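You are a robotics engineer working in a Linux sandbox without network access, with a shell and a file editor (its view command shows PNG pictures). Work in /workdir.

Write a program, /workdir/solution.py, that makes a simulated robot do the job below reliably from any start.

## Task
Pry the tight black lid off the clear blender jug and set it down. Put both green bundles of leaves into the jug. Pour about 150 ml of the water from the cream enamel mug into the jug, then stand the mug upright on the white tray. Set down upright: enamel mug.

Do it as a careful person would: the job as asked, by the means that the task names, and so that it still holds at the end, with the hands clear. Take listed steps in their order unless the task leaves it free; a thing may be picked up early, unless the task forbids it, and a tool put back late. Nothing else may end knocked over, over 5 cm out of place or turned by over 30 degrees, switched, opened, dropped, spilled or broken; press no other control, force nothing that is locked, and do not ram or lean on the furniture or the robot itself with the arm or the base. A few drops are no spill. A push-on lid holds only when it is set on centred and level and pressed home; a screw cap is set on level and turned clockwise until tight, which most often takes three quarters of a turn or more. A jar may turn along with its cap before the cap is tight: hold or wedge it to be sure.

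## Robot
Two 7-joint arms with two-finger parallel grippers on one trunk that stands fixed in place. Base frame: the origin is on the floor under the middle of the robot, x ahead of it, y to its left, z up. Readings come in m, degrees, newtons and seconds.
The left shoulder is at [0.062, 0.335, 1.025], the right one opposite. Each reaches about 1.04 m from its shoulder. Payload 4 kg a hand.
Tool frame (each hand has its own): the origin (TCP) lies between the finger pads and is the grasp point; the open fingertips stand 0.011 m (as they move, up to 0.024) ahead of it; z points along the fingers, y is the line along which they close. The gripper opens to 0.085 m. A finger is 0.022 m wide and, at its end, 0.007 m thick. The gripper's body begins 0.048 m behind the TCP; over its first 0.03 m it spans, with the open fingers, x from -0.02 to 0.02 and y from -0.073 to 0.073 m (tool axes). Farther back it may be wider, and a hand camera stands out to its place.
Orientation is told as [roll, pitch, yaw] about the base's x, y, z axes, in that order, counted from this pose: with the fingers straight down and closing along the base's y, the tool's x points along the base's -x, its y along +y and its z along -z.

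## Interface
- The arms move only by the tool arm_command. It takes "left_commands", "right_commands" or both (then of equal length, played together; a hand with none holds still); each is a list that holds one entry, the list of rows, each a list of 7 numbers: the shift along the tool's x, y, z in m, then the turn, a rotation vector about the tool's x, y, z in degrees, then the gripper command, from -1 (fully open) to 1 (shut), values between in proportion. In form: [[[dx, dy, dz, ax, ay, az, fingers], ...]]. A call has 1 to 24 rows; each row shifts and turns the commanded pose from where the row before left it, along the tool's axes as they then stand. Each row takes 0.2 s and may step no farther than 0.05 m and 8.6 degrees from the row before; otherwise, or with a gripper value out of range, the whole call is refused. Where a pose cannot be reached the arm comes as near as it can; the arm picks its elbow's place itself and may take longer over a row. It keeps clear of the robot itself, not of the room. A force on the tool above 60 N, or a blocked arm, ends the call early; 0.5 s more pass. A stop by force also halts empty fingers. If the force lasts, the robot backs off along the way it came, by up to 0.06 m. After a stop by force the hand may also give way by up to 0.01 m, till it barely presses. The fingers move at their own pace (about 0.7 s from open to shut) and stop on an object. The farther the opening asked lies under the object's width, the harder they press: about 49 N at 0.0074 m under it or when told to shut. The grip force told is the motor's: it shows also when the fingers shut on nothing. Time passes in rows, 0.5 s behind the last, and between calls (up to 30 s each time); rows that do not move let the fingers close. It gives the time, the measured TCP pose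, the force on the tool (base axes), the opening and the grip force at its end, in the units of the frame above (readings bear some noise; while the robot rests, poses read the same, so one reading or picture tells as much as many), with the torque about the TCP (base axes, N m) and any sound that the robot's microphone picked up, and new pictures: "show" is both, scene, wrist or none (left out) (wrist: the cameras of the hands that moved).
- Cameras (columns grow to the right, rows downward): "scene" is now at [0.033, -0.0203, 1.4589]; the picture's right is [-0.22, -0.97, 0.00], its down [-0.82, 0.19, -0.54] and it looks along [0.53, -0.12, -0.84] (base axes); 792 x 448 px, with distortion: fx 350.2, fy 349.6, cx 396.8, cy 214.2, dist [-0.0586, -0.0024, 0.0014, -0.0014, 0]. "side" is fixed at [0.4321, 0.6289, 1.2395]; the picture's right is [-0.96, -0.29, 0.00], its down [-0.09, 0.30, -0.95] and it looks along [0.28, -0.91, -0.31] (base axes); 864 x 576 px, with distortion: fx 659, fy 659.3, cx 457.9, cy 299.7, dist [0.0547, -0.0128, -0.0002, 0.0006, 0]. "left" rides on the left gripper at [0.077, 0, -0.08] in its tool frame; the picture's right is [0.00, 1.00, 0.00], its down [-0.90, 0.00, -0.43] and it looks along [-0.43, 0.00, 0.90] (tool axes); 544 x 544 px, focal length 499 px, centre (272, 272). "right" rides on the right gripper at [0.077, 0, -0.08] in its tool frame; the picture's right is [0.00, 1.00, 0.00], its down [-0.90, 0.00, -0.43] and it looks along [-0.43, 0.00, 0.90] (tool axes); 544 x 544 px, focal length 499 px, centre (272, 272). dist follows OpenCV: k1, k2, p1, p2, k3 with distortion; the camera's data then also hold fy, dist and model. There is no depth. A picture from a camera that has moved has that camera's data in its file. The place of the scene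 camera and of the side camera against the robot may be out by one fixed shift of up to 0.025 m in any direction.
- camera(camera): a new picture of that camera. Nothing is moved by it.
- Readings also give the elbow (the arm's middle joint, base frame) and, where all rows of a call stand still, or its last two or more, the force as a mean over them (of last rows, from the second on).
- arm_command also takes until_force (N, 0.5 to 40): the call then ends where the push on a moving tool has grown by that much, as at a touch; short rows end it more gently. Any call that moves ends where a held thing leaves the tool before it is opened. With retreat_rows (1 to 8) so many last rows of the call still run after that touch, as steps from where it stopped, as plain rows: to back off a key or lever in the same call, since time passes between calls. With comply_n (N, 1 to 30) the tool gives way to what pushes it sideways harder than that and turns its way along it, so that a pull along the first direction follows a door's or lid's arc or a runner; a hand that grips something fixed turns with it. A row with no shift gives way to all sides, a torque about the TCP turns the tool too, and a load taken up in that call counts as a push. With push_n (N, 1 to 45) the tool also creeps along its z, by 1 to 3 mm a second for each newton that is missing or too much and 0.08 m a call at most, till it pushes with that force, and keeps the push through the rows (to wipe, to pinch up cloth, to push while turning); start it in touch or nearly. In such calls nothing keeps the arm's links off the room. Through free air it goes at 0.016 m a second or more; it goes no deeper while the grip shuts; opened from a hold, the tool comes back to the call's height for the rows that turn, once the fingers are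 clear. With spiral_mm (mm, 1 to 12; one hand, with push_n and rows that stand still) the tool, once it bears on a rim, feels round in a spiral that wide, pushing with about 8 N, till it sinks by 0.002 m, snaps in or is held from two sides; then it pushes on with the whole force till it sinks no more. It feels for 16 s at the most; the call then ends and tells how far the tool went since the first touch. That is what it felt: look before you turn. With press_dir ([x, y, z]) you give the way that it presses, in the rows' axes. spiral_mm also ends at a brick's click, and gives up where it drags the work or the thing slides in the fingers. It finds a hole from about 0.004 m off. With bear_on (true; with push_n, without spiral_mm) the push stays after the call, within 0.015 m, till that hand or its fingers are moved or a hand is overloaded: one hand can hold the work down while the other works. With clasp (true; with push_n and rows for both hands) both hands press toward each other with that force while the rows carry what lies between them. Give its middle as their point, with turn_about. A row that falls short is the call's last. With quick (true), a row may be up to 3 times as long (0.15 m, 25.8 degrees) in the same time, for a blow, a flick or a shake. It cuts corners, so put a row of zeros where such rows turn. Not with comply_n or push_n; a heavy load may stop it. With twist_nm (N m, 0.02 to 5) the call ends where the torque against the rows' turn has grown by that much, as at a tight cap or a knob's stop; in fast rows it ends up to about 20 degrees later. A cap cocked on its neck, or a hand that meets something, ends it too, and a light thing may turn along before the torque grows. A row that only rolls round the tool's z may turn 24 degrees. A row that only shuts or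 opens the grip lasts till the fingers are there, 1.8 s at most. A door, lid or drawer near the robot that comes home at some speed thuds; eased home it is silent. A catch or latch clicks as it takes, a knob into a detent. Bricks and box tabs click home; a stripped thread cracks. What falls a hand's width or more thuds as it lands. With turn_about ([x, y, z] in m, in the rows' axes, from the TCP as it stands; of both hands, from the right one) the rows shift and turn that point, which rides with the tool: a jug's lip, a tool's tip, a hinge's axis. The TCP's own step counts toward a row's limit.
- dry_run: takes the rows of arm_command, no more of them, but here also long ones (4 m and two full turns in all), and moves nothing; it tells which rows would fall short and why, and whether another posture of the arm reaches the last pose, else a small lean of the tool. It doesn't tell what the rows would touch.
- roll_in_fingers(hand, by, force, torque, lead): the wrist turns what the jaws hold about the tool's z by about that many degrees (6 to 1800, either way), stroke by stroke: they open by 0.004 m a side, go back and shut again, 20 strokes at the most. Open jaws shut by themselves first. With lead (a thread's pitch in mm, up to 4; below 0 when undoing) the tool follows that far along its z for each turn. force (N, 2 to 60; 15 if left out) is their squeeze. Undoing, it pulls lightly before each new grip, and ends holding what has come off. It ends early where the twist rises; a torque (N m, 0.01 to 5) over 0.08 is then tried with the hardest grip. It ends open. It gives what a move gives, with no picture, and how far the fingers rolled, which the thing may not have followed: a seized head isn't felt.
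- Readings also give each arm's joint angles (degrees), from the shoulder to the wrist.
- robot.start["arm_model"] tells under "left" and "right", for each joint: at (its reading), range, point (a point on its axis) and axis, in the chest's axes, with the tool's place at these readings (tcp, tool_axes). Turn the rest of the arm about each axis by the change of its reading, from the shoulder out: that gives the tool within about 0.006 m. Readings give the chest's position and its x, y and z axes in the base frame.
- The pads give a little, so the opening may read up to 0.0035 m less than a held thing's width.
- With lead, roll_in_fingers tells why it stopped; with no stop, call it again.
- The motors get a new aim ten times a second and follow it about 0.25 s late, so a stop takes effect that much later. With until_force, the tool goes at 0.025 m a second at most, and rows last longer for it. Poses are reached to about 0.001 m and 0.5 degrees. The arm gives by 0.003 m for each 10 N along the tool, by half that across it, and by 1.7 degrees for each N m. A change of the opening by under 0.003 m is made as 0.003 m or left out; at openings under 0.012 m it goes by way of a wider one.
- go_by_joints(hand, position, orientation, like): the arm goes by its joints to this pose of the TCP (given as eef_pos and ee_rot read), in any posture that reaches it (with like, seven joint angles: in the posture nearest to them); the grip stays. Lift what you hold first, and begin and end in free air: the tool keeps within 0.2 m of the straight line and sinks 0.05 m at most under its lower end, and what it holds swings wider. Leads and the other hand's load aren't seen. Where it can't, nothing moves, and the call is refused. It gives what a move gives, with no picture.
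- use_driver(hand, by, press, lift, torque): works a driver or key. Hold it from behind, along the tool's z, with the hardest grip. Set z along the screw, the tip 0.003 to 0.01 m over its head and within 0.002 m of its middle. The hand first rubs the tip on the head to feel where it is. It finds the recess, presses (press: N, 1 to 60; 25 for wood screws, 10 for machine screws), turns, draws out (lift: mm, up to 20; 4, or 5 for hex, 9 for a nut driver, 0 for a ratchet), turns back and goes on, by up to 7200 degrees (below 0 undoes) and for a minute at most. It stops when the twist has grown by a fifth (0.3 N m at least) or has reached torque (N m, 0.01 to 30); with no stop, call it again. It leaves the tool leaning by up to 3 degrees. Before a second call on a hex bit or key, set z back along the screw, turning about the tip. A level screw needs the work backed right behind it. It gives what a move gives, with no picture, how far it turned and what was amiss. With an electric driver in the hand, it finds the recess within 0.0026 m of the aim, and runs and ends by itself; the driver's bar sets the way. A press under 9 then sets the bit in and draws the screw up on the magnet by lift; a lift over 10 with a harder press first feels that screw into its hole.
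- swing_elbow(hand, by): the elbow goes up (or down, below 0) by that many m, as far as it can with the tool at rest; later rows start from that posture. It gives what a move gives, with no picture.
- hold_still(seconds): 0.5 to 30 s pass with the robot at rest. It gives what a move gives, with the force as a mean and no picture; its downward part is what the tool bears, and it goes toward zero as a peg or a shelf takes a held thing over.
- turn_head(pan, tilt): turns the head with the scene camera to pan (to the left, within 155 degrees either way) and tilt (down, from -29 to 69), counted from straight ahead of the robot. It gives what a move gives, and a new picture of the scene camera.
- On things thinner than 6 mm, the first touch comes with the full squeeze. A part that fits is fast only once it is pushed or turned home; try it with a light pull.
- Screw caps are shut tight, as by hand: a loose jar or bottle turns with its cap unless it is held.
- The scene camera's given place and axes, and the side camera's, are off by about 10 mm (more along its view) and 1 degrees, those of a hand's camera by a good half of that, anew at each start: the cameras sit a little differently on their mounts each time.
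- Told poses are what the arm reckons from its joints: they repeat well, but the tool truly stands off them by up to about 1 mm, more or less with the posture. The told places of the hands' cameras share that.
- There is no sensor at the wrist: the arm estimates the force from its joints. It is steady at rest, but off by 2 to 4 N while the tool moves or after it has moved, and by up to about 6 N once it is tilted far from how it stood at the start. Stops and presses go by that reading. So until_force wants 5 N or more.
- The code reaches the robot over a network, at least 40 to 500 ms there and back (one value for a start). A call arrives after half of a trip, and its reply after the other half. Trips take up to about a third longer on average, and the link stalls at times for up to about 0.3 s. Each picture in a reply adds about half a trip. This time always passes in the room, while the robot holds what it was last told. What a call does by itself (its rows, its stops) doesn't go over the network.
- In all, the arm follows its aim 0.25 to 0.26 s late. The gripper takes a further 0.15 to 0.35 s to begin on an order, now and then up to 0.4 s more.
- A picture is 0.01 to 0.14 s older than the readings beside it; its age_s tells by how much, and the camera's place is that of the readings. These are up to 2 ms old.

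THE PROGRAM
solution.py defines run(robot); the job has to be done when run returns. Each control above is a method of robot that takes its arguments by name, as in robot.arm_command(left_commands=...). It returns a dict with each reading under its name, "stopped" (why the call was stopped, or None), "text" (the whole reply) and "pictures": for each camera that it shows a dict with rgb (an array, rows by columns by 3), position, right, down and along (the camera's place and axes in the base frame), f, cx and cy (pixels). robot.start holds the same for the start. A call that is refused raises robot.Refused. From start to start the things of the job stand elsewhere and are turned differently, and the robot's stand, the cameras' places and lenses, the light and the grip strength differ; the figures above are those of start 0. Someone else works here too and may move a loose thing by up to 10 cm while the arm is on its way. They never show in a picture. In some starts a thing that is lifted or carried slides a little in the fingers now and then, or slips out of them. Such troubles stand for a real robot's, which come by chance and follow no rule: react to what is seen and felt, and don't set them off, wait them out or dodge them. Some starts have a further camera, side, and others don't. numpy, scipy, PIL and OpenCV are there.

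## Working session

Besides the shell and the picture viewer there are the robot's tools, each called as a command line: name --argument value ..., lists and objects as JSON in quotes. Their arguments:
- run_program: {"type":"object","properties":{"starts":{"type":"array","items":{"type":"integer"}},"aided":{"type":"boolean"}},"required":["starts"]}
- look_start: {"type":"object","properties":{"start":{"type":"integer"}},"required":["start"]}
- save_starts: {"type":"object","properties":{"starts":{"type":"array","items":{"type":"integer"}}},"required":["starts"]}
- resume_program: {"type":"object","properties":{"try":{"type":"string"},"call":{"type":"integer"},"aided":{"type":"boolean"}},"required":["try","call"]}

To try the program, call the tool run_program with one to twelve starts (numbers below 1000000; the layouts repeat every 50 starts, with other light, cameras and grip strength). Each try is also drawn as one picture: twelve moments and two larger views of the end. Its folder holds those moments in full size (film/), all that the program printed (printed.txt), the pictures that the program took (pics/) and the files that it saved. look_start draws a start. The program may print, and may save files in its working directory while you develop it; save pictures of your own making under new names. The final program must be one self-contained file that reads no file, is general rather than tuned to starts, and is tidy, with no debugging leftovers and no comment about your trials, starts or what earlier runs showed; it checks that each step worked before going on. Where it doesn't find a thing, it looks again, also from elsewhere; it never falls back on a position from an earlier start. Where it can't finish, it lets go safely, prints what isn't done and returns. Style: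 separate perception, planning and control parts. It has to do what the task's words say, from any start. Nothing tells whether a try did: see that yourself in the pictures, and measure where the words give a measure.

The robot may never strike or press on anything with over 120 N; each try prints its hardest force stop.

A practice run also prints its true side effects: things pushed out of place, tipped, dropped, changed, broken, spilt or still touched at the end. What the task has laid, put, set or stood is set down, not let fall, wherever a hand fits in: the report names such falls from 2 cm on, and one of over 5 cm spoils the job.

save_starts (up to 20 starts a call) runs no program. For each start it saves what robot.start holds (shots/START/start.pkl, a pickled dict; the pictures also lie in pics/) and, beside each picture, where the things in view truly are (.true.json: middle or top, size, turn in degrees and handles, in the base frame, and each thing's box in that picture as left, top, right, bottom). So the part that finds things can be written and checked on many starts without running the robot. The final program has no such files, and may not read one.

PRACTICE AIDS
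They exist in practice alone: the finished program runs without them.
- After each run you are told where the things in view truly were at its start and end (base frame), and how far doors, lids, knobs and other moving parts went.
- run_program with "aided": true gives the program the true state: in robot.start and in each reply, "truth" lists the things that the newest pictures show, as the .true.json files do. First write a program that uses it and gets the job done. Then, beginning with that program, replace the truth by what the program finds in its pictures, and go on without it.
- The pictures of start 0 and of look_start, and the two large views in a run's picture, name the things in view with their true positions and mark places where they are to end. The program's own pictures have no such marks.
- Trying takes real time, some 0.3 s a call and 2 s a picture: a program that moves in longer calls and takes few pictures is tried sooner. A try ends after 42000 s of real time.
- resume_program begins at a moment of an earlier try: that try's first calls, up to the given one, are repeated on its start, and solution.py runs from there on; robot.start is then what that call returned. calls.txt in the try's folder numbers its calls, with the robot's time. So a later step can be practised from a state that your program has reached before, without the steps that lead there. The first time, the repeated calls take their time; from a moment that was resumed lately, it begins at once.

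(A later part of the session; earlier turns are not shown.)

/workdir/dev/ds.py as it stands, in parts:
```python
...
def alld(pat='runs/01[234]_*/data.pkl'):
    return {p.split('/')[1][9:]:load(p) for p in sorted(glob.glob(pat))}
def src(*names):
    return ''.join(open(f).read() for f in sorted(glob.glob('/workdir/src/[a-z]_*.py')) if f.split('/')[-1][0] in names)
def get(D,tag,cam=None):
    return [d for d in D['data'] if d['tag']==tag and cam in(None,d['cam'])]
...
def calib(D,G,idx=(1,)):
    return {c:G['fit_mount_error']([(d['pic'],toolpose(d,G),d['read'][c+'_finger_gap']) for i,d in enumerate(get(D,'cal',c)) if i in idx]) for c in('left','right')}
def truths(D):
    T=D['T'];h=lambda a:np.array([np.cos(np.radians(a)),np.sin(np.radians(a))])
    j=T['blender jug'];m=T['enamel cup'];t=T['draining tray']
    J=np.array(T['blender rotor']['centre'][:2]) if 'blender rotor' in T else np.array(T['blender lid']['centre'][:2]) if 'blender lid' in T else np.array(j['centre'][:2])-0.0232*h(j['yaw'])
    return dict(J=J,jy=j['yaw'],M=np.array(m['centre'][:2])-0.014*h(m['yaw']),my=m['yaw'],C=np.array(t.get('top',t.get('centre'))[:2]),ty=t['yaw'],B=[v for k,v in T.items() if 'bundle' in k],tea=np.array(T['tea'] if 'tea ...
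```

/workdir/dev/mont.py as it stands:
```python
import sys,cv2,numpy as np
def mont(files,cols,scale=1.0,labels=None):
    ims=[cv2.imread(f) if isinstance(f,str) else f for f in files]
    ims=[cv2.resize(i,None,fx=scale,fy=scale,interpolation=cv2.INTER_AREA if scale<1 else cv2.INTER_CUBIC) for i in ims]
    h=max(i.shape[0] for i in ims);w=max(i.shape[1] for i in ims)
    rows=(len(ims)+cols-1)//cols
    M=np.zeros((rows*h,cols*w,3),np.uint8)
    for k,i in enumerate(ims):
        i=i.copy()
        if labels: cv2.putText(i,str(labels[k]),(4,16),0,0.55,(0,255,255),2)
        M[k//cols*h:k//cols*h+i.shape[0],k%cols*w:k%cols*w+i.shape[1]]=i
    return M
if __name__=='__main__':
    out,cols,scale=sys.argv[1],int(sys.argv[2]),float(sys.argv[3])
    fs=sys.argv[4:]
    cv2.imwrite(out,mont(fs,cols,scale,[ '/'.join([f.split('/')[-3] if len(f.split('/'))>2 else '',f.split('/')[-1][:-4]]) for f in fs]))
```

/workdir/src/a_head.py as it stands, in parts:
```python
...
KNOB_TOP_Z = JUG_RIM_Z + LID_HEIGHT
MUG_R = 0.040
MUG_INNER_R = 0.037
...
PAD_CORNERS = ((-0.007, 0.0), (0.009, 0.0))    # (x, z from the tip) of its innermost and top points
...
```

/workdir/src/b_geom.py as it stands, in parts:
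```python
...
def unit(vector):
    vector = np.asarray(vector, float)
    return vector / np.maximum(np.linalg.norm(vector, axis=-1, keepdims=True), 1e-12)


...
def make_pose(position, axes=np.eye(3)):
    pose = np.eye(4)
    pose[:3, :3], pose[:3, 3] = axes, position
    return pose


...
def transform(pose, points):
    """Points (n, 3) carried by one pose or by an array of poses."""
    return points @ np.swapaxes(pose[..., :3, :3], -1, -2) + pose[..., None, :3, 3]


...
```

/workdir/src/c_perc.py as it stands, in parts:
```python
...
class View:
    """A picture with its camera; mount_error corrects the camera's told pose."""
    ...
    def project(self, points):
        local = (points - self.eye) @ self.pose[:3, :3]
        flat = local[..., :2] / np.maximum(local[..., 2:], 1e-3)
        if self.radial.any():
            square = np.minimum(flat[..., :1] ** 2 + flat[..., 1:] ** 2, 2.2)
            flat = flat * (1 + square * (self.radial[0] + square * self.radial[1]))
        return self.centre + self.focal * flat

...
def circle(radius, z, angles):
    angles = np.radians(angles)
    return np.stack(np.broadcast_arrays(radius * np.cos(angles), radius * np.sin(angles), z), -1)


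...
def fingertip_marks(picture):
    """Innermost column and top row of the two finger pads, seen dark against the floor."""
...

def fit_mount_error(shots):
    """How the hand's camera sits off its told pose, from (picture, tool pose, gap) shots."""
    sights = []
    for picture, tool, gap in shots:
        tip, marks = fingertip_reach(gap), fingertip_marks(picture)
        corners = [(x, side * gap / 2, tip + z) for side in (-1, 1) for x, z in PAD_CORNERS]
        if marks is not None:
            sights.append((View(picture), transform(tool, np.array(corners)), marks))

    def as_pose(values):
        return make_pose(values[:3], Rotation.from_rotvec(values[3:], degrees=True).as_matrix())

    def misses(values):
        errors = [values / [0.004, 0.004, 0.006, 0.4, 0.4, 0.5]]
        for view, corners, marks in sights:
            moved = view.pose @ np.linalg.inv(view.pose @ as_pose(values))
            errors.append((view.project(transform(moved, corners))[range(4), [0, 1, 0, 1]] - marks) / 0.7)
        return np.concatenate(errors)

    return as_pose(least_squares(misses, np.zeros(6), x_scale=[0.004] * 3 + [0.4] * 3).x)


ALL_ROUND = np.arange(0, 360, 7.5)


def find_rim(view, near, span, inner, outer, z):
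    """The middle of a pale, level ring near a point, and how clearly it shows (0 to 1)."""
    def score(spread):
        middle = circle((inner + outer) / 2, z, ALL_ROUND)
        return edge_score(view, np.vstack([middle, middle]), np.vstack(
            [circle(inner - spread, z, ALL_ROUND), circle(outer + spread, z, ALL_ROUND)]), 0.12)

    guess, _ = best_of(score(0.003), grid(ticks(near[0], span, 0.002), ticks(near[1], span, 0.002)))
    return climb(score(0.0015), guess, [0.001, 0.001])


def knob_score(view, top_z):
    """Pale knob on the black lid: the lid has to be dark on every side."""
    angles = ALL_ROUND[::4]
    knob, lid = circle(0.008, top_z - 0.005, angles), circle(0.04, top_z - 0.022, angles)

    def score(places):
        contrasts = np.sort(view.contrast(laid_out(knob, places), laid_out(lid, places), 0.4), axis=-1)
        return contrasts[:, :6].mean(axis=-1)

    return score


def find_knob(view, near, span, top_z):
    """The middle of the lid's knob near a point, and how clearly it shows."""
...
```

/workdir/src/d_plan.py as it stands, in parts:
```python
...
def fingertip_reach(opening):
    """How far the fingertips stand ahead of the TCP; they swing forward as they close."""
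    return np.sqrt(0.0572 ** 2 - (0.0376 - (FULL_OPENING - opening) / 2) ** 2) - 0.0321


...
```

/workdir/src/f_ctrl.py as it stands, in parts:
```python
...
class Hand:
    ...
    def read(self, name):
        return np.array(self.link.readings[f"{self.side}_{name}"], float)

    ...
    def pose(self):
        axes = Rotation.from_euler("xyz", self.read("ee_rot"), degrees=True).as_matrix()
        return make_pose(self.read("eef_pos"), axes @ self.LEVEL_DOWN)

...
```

```bash
cd /workdir; python3 - <<'EOF'
s=open('src/c_perc.py').read()
a=s.index('def fit_mount_error');b=s.index('ALL_ROUND =')
s=s[:a]+'''def fit_mount_error(shots):
    """How the hand's camera sits off its told pose, from (picture, tool pose, gap) shots.

    The corners of the pads give the shift; the pads' long edges add the tilt."""
    shots = [(View(picture), tool, gap, fingertip_marks(picture)) for picture, tool, gap in shots]
    shots = [shot for shot in shots if shot[3] is not None]
    edges = []

    def as_pose(values):
        return make_pose(values[:3], Rotation.from_rotvec(values[3:], degrees=True).as_matrix())

    def pixels(view, tool, values, points):
        seen_as = view.pose @ np.linalg.inv(view.pose @ as_pose(values)) @ tool
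        return view.project(transform(seen_as, np.array(points)))

    def misses(values):
        errors = [values / [0.004, 0.004, 0.006, 0.6, 0.6, 0.6]]
        for view, tool, gap, marks in shots:
            corners = [(x, side * gap / 2, fingertip_reach(gap) + z)
                       for side in (-1, 1) for x, z in PAD_CORNERS]
            errors.append((pixels(view, tool, values, corners)[range(4), [0, 1, 0, 1]] - marks) / 1.0)
        for view, tool, ends, found in edges:
            a, b = pixels(view, tool, values, ends)
            along = unit(b - a)
            errors.append((found - a) @ [along[1], -along[0]] / 0.6)
        return np.concatenate(errors)

    def fit(values):
        return least_squares(misses, values, x_scale=[0.004] * 3 + [0.6] * 3, loss="soft_l1").x

    values = fit(np.zeros(6))
    for (view, tool, gap, _), side in itertools.product(shots, (-1, 1)):
        ends = [(PAD_EDGE_X, side * gap / 2, fingertip_reach(gap) - back) for back in (0.006, 0.034)]
        gray, found = view.rgb.mean(axis=2), []
        for column, row in np.linspace(*pixels(view, tool, values, ends), 24).round().astype(int):
            if 0 <= row < gray.shape[0] and 8 <= column < gray.shape[1] - 8:
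                rise = np.clip(-side * np.diff(gray[row, column - 8:column + 9]), 0, None) ** 2
                found.append((column - 7.5 + rise @ np.arange(16) / (rise.sum() + 1e-6), row))
        edges.append((view, tool, ends, np.reshape(found, (-1, 2))))
    return as_pose(fit(values))


'''+s[b:]
s=s.replace("circle(0.008, top_z - 0.005, angles)","circle(0.0135, top_z - 0.003, angles)")
open('src/c_perc.py','w').write(s)
s=open('src/a_head.py').read()
s=s.replace("\nUP =","\nPAD_EDGE_X = -0.011\nUP =")
open('src/a_head.py','w').write(s)
EOF
cat > /tmp/t2.py <<'EOF'
import sys,time;sys.path.insert(0,'dev')
from ds import *
exec(src('a','b','c','d'));G=globals();np.set_printoptions(precision=1,suppress=True,linewidth=200)
A=alld('runs/01[34]_*/data.pkl')
def ev(idx,verbose=False):
  E=[];Cs=[]
  for k,D in A.items():
    C=calib(D,G,idx);t=truths(D);row=[];s=''
    for tag,cam in(('mug','left'),('mug2','left'),('jug','right'),('jug2','right')):
        d=get(D,tag)[0]
        v=View(d['pic'],C[cam])
        if 'mug' in tag: p,q=find_rim(v,t['M']+0.01,0.03,MUG_INNER_R,MUG_R,0.85);e=p-t['M']
        else: p,q=find_knob(v,t['J']+0.02,0.08,KNOB_TOP_Z);e=p-t['J']
        f=v.pose[:2,0];e=np.array([e@[-f[1],f[0]],e@f])*1000;row.append(e)
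        s+=f'{e} {q:.2f} '
    E.append(row);Cs+=[np.r_[C[c][:3,3]*1000,Rotation.from_matrix(C[c][:3,:3]).as_rotvec(degrees=True)] for c in C]
    if verbose:print(k,s,Cs[-2],Cs[-1])
  print(idx,PAD_CORNERS,PAD_EDGE_X,'\n mean',np.mean(E,0).ravel(),'sd',np.std(E,0).ravel(),np.mean(Cs,0),np.std(Cs,0))
if __name__=='__main__':
  ev((1,2),True);ev((1,));ev((0,1,2))
EOF
time python3 /tmp/t2.py
```

```text
0 [0.  0.5] 0.83 [-3.   1.4] 0.75 [-1.5 -0.8] 0.47 [-1.2  0.2] 0.53  [-4.8 -1.2 19.3  0.1 -0.3  0.1] [-2.2 -4.4 12.8 -0.  -0.1 -0.4]
4 [-2.1 -0.7] 0.85 [-4.5 -0.5] 0.77 [-2.7  0.2] 0.54 [-3.2 -0.2] 0.56  [ 0.9 -0.2 -1.8 -0.4  0.3  0.1] [ 2.8 -0.2  1.1 -0.6 -0.5  0.6]
7 [-0.1  1.7] 0.84 [0.4 2.5] 0.82 [-1.8  0.5] 0.46 [-1.3  0.9] 0.53  [ 0.7 -0.8  9.2 -0.1 -0.1  0.2] [ 4.7 -3.  -0.5 -0.2  0.2 -0.6]
106 [-2.6  4.7] 0.85 [-2.5  6.9] 0.82 [ 8.7 60.2] 0.40 [-2.7  0.2] 0.56  [ 5.7  5.4  1.1  0.1 -0.1 -0.3] [ 1.3  5.1 -9.3 -0.5 -0.4  0.5]
163 [1.7 1.7] 0.84 [4.  0.6] 0.74 [-2.9  0. ] 0.61 [-3.6  0.3] 0.57  [ -2.1  -5.3 -14.6   0.2   0.   -0.1] [ 2.8 -0.5 -0.  -0.4 -0.2  0. ]
214 [-0.1  1.6] 0.86 [0.6 1.5] 0.82 [-1.4  0.3] 0.53 [-1.   0.6] 0.56  [-0.3 -1.7  0.5  0.2 -0.2 -0.5] [ 0.6 -2.9 -2.1 -0.2 -0.   0.1]
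267 [0.6 3. ] 0.85 [2.7 3.9] 0.83 [-1.7 -0.6] 0.51 [-1.9 -0.4] 0.56  [ 2.3  0.1  9.5 -0.3 -0.1  0.4] [ 1.8  0.8 -4.8 -0.8  0.1  0. ]
319 [-1.5 -1.7] 0.84 [-3.6 -1.1] 0.80 [-1.3 -1.1] 0.58 [-1.6 -0.2] 0.56  [-0.4 -0.6  8.1  0.5  0.  -0.5] [-10.    1.2   1.6  -0.2  -0.   -0.2]
372 [-2.6 -0.1] 0.84 [-4.6 -0.7] 0.76 [-2.1  0.4] 0.51 [-2.6  0.4] 0.55  [-2.   4.   4.2 -0.1  0.   0.4] [ 7.3  3.5 11.2 -0.2 -0.2 -0.2]
423 [1.9 0.4] 0.84 [ 3.1 -1.7] 0.80 [-2.7  1.8] 0.59 [-2.9  1.9] 0.59  [ 0.3  3.3 -5.9 -0.2 -0.   0.3] [ 5.2 -2.6  2.9 -0.2  0.4 -0.2]
474 [-0.9 -0.4] 0.82 [-1.8 -1.3] 0.81 [-2.5 -0.5] 0.53 [-2.9 -0.1] 0.59  [-0.8  1.2  3.7  0.1  0.5  0.6] [ 1.7 -1.5  9.5  0.  -0.1  0.6]
51 [-1.7  1.4] 0.82 [-1.7  0.3] 0.80 [-2.9  0.7] 0.56 [-3.6  0.4] 0.58  [4.7 0.3 6.3 0.7 0.7 0.2] [ 5.4 -1.2 -4.5  0.2 -0.1 -0.4]
527 [ 0.7 -1.2] 0.86 [-1.8 -2.7] 0.82 [-0.9 -1. ] 0.56 [-1.  -0.8] 0.58  [ 2.   0.5  4.2  0.1 -0.2  0.6] [  4.2   0.4 -15.   -0.4  -0.1   0.1]
579 [-2.4 -1.2] 0.85 [-1.7 -1.5] 0.81 [-4.3 -1.2] 0.42 [-3.8 -0.2] 0.47  [-2.9 -0.1 10.8 -0.2  0.1  0.3] [-1.6 -2.7 -0.6 -0.5  0.1  0.3]
8 [1.7 1.5] 0.85 [3.4 1.2] 0.81 [-2.4  0.4] 0.68 [-4.   0.6] 0.66  [ 3.   1.2  1.9 -0.4  0.  -0.3] [ 3.6 -0.4  0.8  0.1 -0.2  0.3]
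(1, 2) ((-0.007, 0.0), (0.009, 0.0)) -0.011 
 mean [-0.5  0.7 -0.7  0.6 -1.5  4.  -2.5  0.2] sd [ 1.6  1.7  2.8  2.4  2.9 15.1  1.   0.6] [ 1.1 -0.1  2.  -0.1 -0.   0.1] [3.5 2.5 7.6 0.3 0.2 0.4]
(1,) ((-0.007, 0.0), (0.009, 0.0)) -0.011 
 mean [-0.3  0.7  0.1  0.7 -1.2  3.9 -2.   0.2] sd [ 1.6  1.6  2.8  2.1  2.8 15.   1.1  0.5] [ 1.   0.2  1.5  0.   0.  -0. ] [3.6 2.6 7.6 0.3 0.2 0.3]
(0, 1, 2) ((-0.007, 0.0), (0.009, 0.0)) -0.011 
 mean [-0.   0.7  1.1  0.6 -1.1  4.  -1.9  0.3] sd [ 1.5  1.7  2.7  2.2  3.1 15.2  0.9  0.6] [ 1.   0.5  1.6  0.1  0.  -0. ] [3.5 2.6 7.5 0.4 0.3 0.4]
real	0m11.655s
user	0m11.148s
sys	0m0.771s
```

```bash
cd /workdir && ls -la . src dev && wc -l src/* && cat src/a_head.py src/b_geom.py
```

```text
.:
total 60
drwxr-xr-x  8 agent agent  4096 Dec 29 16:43 .
drwxr-xr-x 22 root  root   4096 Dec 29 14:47 ..
drwxr-xr-x  2 agent agent  4096 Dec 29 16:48 dev
drwxr-xr-x  2 agent agent  4096 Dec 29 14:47 pics
drwxr-xr-x 29 agent agent  4096 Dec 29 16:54 runs
drwxr-xr-x 32 agent agent  4096 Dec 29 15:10 shots
-rw-r--r--  1 agent agent 28207 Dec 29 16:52 solution.py
drwxr-xr-x  2 agent agent  4096 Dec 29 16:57 src
drwxr-xr-x  3 agent agent  4096 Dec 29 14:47 start0

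dev:
total 1144
drwxr-xr-x 2 agent agent   4096 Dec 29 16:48 .
drwxr-xr-x 8 agent agent   4096 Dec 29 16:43 ..
-rw-r--r-- 1 agent agent 280894 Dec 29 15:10 c.jpg
-rw-r--r-- 1 agent agent   3549 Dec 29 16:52 collect.py
-rw-r--r-- 1 agent agent    593 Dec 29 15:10 crop.py
-rw-r--r-- 1 agent agent   1635 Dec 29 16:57 ds.py
-rw-r--r-- 1 agent agent   1297 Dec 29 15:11 e1.py
-rw-r--r-- 1 agent agent   1429 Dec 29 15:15 e2.py
-rw-r--r-- 1 agent agent    881 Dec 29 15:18 e3.py
-rw-r--r-- 1 agent agent   1092 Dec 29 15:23 e4.py
-rw-r--r-- 1 agent agent   1131 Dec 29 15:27 e5.py
-rw-r--r-- 1 agent agent   1980 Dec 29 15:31 e6.py
-rw-r--r-- 1 agent agent   1635 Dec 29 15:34 e7.py
-rw-r--r-- 1 agent agent   2168 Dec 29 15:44 e8.py
-rw-r--r-- 1 agent agent   3054 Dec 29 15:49 e9.py
-rw-r--r-- 1 agent agent    913 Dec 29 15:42 fitpol.py
-rw-r--r-- 1 agent agent 434779 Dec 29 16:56 m1.jpg
-rw-r--r-- 1 agent agent 366140 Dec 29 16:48 m2.jpg
-rw-r--r-- 1 agent agent    864 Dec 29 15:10 mont.py
-rw-r--r-- 1 agent agent    564 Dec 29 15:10 summ.py
-rw-r--r-- 1 agent agent   2004 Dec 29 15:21 top.py
-rw-r--r-- 1 agent agent   4573 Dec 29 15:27 xlib.py

src:
total 52
drwxr-xr-x 2 agent agent  4096 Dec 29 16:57 .
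drwxr-xr-x 8 agent agent  4096 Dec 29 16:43 ..
-rw-r--r-- 1 agent agent  1967 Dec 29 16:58 a_head.py
-rw-r--r-- 1 agent agent  3129 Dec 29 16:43 b_geom.py
-rw-r--r-- 1 agent agent  8687 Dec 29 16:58 c_perc.py
-rw-r--r-- 1 agent agent 13675 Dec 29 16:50 d_plan.py
-rw-r--r-- 1 agent agent  4816 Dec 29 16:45 f_ctrl.py
   68 src/a_head.py
   94 src/b_geom.py
  181 src/c_perc.py
  283 src/d_plan.py
  115 src/f_ctrl.py
  741 total
"""Pry the lid off a blender jug, put two bundles of leaves in, pour in 150 ml of water
and stand the mug on the tray.

Parts, in order: dimensions, geometry, perception, planning, control, the job.
Lengths are in metres and angles in degrees. A pose is a 4 x 4 matrix in the base frame.
"""
import itertools
from dataclasses import dataclass, field, replace

import cv2
import numpy as np
from scipy import ndimage
from scipy.optimize import brentq, least_squares
from scipy.spatial.transform import Rotation

# ======================================================================================
# Dimensions
# ======================================================================================

COUNTER_Z = 0.76
COUNTER_DEPTH = 0.47
WALL_FITTINGS = 0.045          # how far sockets and plugs stand off the wall
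CORD_STRIP = 0.13              # strip along the wall where cords lie
OVEN_DEPTH = 0.38
OVEN_HANDLE = 0.06             # how far the door handle stands out
OVEN_TOP_Z = 1.25              # with the things that stand on it

JUG_HEIGHT = 0.185
JUG_FOOT_R = 0.043
JUG_RIM_R = 0.056
JUG_WALL = 0.003
JUG_HANDLE_R = 0.094           # from the jug's axis to the handle's upright bar
JUG_HANDLE_Z = (0.05, 0.165)   # lower and upper bar, over the foot
JUG_RIM_Z = COUNTER_Z + JUG_HEIGHT

LID_R = 0.060
LID_HEIGHT = 0.036
KNOB_R = 0.0195
KNOB_TOP_Z = JUG_RIM_Z + LID_HEIGHT

MUG_R = 0.040
MUG_INNER_R = 0.037
MUG_HEIGHT = 0.090
MUG_DEPTH = 0.087
MUG_HANDLE_R = 0.068

TRAY_HALF = np.array([0.19, 0.12])
TRAY_FLOOR_Z = COUNTER_Z + 0.004
TRAY_RIM_Z = COUNTER_Z + 0.016
BOX_TOP_Z = COUNTER_Z + 0.07

BUNDLE_LENGTH = 0.15
BUNDLE_R = 0.021

WATER_ML = 150.0
FULL_OPENING = 0.085
PAD_CORNERS = ((-0.007, 0.0), (0.009, 0.0))    # (x, z from the tip) of its innermost and top points
PAD_EDGE_X = -0.011
UP = np.array([0.0, 0.0, 1.0])


class Failed(Exception):
    """A step could not be done."""


class Slipped(Failed):
    """A held thing left the fingers."""


# ======================================================================================
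# Geometry
# ======================================================================================

def unit(vector):
    vector = np.asarray(vector, float)
    return vector / np.maximum(np.linalg.norm(vector, axis=-1, keepdims=True), 1e-12)


def wrap(angle):
    return (angle + 180.0) % 360.0 - 180.0


def heading(azimuth, dip=0.0):
    """Unit vector at this azimuth, dipping below the horizon by dip."""
    azimuth, dip = np.radians(azimuth), np.radians(dip)
    return np.array([np.cos(azimuth) * np.cos(dip), np.sin(azimuth) * np.cos(dip), -np.sin(dip)])


def azimuth_of(vector):
    return float(np.degrees(np.arctan2(vector[1], vector[0])))


def at_height(point, z):
    return np.array([point[0], point[1], z])


def distance_2d(a, b):
    return float(np.hypot(a[0] - b[0], a[1] - b[1]))


def turn(axis, angle):
    return Rotation.from_rotvec(unit(axis) * np.radians(angle)).as_matrix()


def make_pose(position, axes=np.eye(3)):
    pose = np.eye(4)
    pose[:3, :3], pose[:3, 3] = axes, position
    return pose


def standing_pose(foot, yaw):
    return make_pose(foot, turn(UP, yaw))


def tool_axes(azimuth, dip):
    """Fingers along heading(azimuth, dip), closing horizontally, the camera on top."""
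    along, closing = heading(azimuth, dip), heading(azimuth - 90)
    return np.column_stack([np.cross(closing, along), closing, along])


def shifted(pose, offset):
    return make_pose(pose[:3, 3] + offset, pose[:3, :3])


def backed_off(pose, distance):
    return shifted(pose, -distance * pose[:3, 2])


def transform(pose, points):
    """Points (n, 3) carried by one pose or by an array of poses."""
    return points @ np.swapaxes(pose[..., :3, :3], -1, -2) + pose[..., None, :3, 3]


def turn_between(a, b):
    """Rotation vectors in radians, in base axes, that take poses a to poses b."""
    change = b[..., :3, :3] @ np.swapaxes(a[..., :3, :3], -1, -2)
    vectors = Rotation.from_matrix(change.reshape(-1, 3, 3)).as_rotvec()
    return vectors.reshape(change.shape[:-1])


def separation(a, b):
    """Distance and angle between poses."""
    return (np.linalg.norm(b[..., :3, 3] - a[..., :3, 3], axis=-1),
            np.degrees(np.linalg.norm(turn_between(a, b), axis=-1)))


def densify(keys, step, turn_step):
    """Evenly spaced poses along paths given by their key poses (..., keys, 4, 4)."""
    poses = [keys[..., 0, :, :]]
    for index in range(1, keys.shape[-3]):
        a, b = keys[..., index - 1, :, :], keys[..., index, :, :]
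        distance, angle = separation(a, b)
        count = int(np.ceil(max(np.max(distance) / step, np.max(angle) / turn_step, 1e-6)))
        rotation = Rotation.from_rotvec(turn_between(a, b).reshape(-1, 3) / count).as_matrix()
        rotation = rotation.reshape(a.shape[:-2] + (3, 3))
        for _ in range(count):
            pose = poses[-1].copy()
            pose[..., :3, :3] = rotation @ pose[..., :3, :3]
            pose[..., :3, 3] += (b[..., :3, 3] - a[..., :3, 3]) / count
            poses.append(pose)
    return np.stack(poses, axis=-3)
```

```bash
cd /workdir && cat src/c_perc.py
```

```text
# ======================================================================================
# Perception
# ======================================================================================

class View:
    """A picture with its camera; mount_error corrects the camera's told pose."""

    def __init__(self, picture, mount_error=np.eye(4)):
        self.rgb = cv2.GaussianBlur(np.asarray(picture["rgb"], np.float32), (0, 0), 0.7) + 6
        self.light = np.log(self.rgb.mean(axis=2))
        axes = np.column_stack([picture["right"], picture["down"], picture["along"]])
        self.pose = make_pose(picture["position"], Rotation.from_matrix(axes).as_matrix()) @ mount_error
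        self.eye = self.pose[:3, 3]
        self.focal = np.array([picture["f"], picture.get("fy", picture["f"])])
        self.centre = np.array([picture["cx"], picture["cy"]]) - 0.5
        self.radial = np.array(picture.get("dist", [0.0, 0.0])[:2])

    def project(self, points):
        local = (points - self.eye) @ self.pose[:3, :3]
        flat = local[..., :2] / np.maximum(local[..., 2:], 1e-3)
        if self.radial.any():
            square = np.minimum(flat[..., :1] ** 2 + flat[..., 1:] ** 2, 2.2)
            flat = flat * (1 + square * (self.radial[0] + square * self.radial[1]))
        return self.centre + self.focal * flat

    def sample(self, image, points):
        """The image's values where the points show; NaN outside the picture."""
        pixels = np.clip(self.project(points), -9, 9999).astype(np.float32)
        rows = pixels.reshape(-1, pixels.shape[-2], 2)
        values = [cv2.remap(image, rows[first:first + 30000], None, cv2.INTER_LINEAR,
                            borderMode=cv2.BORDER_CONSTANT, borderValue=(np.nan,) * 4)
                  for first in range(0, len(rows), 30000)]
        return np.concatenate(values).reshape(pixels.shape[:-1] + image.shape[2:])

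    def contrast(self, brighter, darker, softness=0.2, image=None):
        """From -1 to 1 for each pair of points: how clearly the first is the brighter."""
        image = self.light if image is None else image
        step = self.sample(image, brighter) - self.sample(image, darker)
        return np.nan_to_num(step / (np.abs(step) + softness))


def grid(*axes):
    return np.stack(np.meshgrid(*axes, indexing="ij"), -1).reshape(-1, len(axes))


def ticks(middle, span, pitch):
    return middle + pitch * np.arange(-round(span / pitch), round(span / pitch) + 1)


def best_of(score, trials):
    """The row of trials that scores highest, and its score."""
    scores = np.concatenate([score(trials[first:first + 4000]) for first in range(0, len(trials), 4000)])
    return trials[np.argmax(scores)], float(scores.max())


def climb(score, guess, pitches, rounds=4):
    """Refine a guess on ever finer grids."""
    value = 0.0
    for pitch in np.outer(0.5 ** np.arange(rounds), pitches):
        guess, value = best_of(score, grid(*[ticks(g, 3 * p, p) for g, p in zip(guess, pitch)]))
    return guess, value


def circle(radius, z, angles):
    angles = np.radians(angles)
    return np.stack(np.broadcast_arrays(radius * np.cos(angles), radius * np.sin(angles), z), -1)


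def laid_out(points, places):
    """Points of a thing at each of the places, given as rows (x, y) or (x, y, yaw)."""
    yaw = np.radians(places[:, 2:]) if places.shape[1] > 2 else 0.0
    x = places[:, :1] + np.cos(yaw) * points[:, 0] - np.sin(yaw) * points[:, 1]
    y = places[:, 1:2] + np.sin(yaw) * points[:, 0] + np.cos(yaw) * points[:, 1]
    return np.stack([x, y, np.broadcast_to(points[:, 2], x.shape)], -1)


def edge_score(view, brighter, darker, softness=0.2):
    """A score for places of a thing that shows these pairs of brighter and darker points."""
    return lambda places: view.contrast(laid_out(brighter, places), laid_out(darker, places),
                                        softness).mean(axis=-1)


def fingertip_marks(picture):
    """Innermost column and top row of the two finger pads, seen dark against the floor."""
    gray = cv2.GaussianBlur(np.asarray(picture["rgb"], np.float32).mean(axis=2), (0, 0), 1.0)
    height, width = gray.shape
    floor = np.median(gray[height * 5 // 8:height * 7 // 8, width * 3 // 8:width * 5 // 8])
    dark = cv2.morphologyEx(np.uint8(gray < 0.5 * floor), cv2.MORPH_OPEN, np.ones((5, 5), np.uint8))
    dark[:height * 9 // 16] = 0
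    labels = cv2.connectedComponents(dark)[1]
    marks = []
    for inward, half in ((1, labels[:, :width // 2]), (-1, labels[:, width // 2:])):
        low = half[-40:][half[-40:] > 0]
        if len(low) < 500:
            return None
        rows, columns = np.nonzero(labels == np.bincount(low).argmax())
        inner = np.sort(inward * columns)[-12:].mean() * inward
        marks += [inner + 0.5 * inward, np.sort(rows[np.abs(columns - inner) < 35])[:5].mean() - 0.5]
    return np.array(marks)


def fit_mount_error(shots):
    """How the hand's camera sits off its told pose, from (picture, tool pose, gap) shots.

    The corners of the pads give the shift; the pads' long edges add the tilt."""
    shots = [(View(picture), tool, gap, fingertip_marks(picture)) for picture, tool, gap in shots]
    shots = [shot for shot in shots if shot[3] is not None]
    edges = []

    def as_pose(values):
        return make_pose(values[:3], Rotation.from_rotvec(values[3:], degrees=True).as_matrix())

    def pixels(view, tool, values, points):
        seen_as = view.pose @ np.linalg.inv(view.pose @ as_pose(values)) @ tool
        return view.project(transform(seen_as, np.array(points)))

    def misses(values):
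        errors = [values / [0.004, 0.004, 0.006, 0.6, 0.6, 0.6]]
        for view, tool, gap, marks in shots:
            corners = [(x, side * gap / 2, fingertip_reach(gap) + z)
                       for side in (-1, 1) for x, z in PAD_CORNERS]
            errors.append((pixels(view, tool, values, corners)[range(4), [0, 1, 0, 1]] - marks) / 1.0)
        for view, tool, ends, found in edges:
            a, b = pixels(view, tool, values, ends)
            along = unit(b - a)
            errors.append((found - a) @ [along[1], -along[0]] / 0.6)
        return np.concatenate(errors)

    def fit(values):
        return least_squares(misses, values, x_scale=[0.004] * 3 + [0.6] * 3, loss="soft_l1").x

    values = fit(np.zeros(6))
    for (view, tool, gap, _), side in itertools.product(shots, (-1, 1)):
        ends = [(PAD_EDGE_X, side * gap / 2, fingertip_reach(gap) - back) for back in (0.006, 0.034)]
        gray, found = view.rgb.mean(axis=2), []
        for column, row in np.linspace(*pixels(view, tool, values, ends), 24).round().astype(int):
            if 0 <= row < gray.shape[0] and 8 <= column < gray.shape[1] - 8:
                rise = np.clip(-side * np.diff(gray[row, column - 8:column + 9]), 0, None) ** 2
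                found.append((column - 7.5 + rise @ np.arange(16) / (rise.sum() + 1e-6), row))
        edges.append((view, tool, ends, np.reshape(found, (-1, 2))))
    return as_pose(fit(values))


ALL_ROUND = np.arange(0, 360, 7.5)


def find_rim(view, near, span, inner, outer, z):
    """The middle of a pale, level ring near a point, and how clearly it shows (0 to 1)."""
    def score(spread):
        middle = circle((inner + outer) / 2, z, ALL_ROUND)
        return edge_score(view, np.vstack([middle, middle]), np.vstack(
            [circle(inner - spread, z, ALL_ROUND), circle(outer + spread, z, ALL_ROUND)]), 0.12)

    guess, _ = best_of(score(0.003), grid(ticks(near[0], span, 0.002), ticks(near[1], span, 0.002)))
    return climb(score(0.0015), guess, [0.001, 0.001])


def knob_score(view, top_z):
    """Pale knob on the black lid: the lid has to be dark on every side."""
    angles = ALL_ROUND[::4]
    knob, lid = circle(0.0135, top_z - 0.003, angles), circle(0.04, top_z - 0.022, angles)

    def score(places):
        contrasts = np.sort(view.contrast(laid_out(knob, places), laid_out(lid, places), 0.4), axis=-1)
        return contrasts[:, :6].mean(axis=-1)

    return score


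def find_knob(view, near, span, top_z):
    """The middle of the lid's knob near a point, and how clearly it shows."""
    guess, clarity = best_of(knob_score(view, top_z),
                             grid(ticks(near[0], span, 0.003), ticks(near[1], span, 0.003)))
    far_side = azimuth_of(guess - view.eye[:2]) + np.arange(-96, 97, 4)
    for spread in (0.005, 0.0015):
        guess, sharpness = climb(edge_score(view, circle(KNOB_R - spread, top_z, far_side),
                                            circle(KNOB_R + spread, top_z, far_side), 0.6),
                                 guess, [spread / 2] * 2)
    return guess, min(clarity, sharpness)
```

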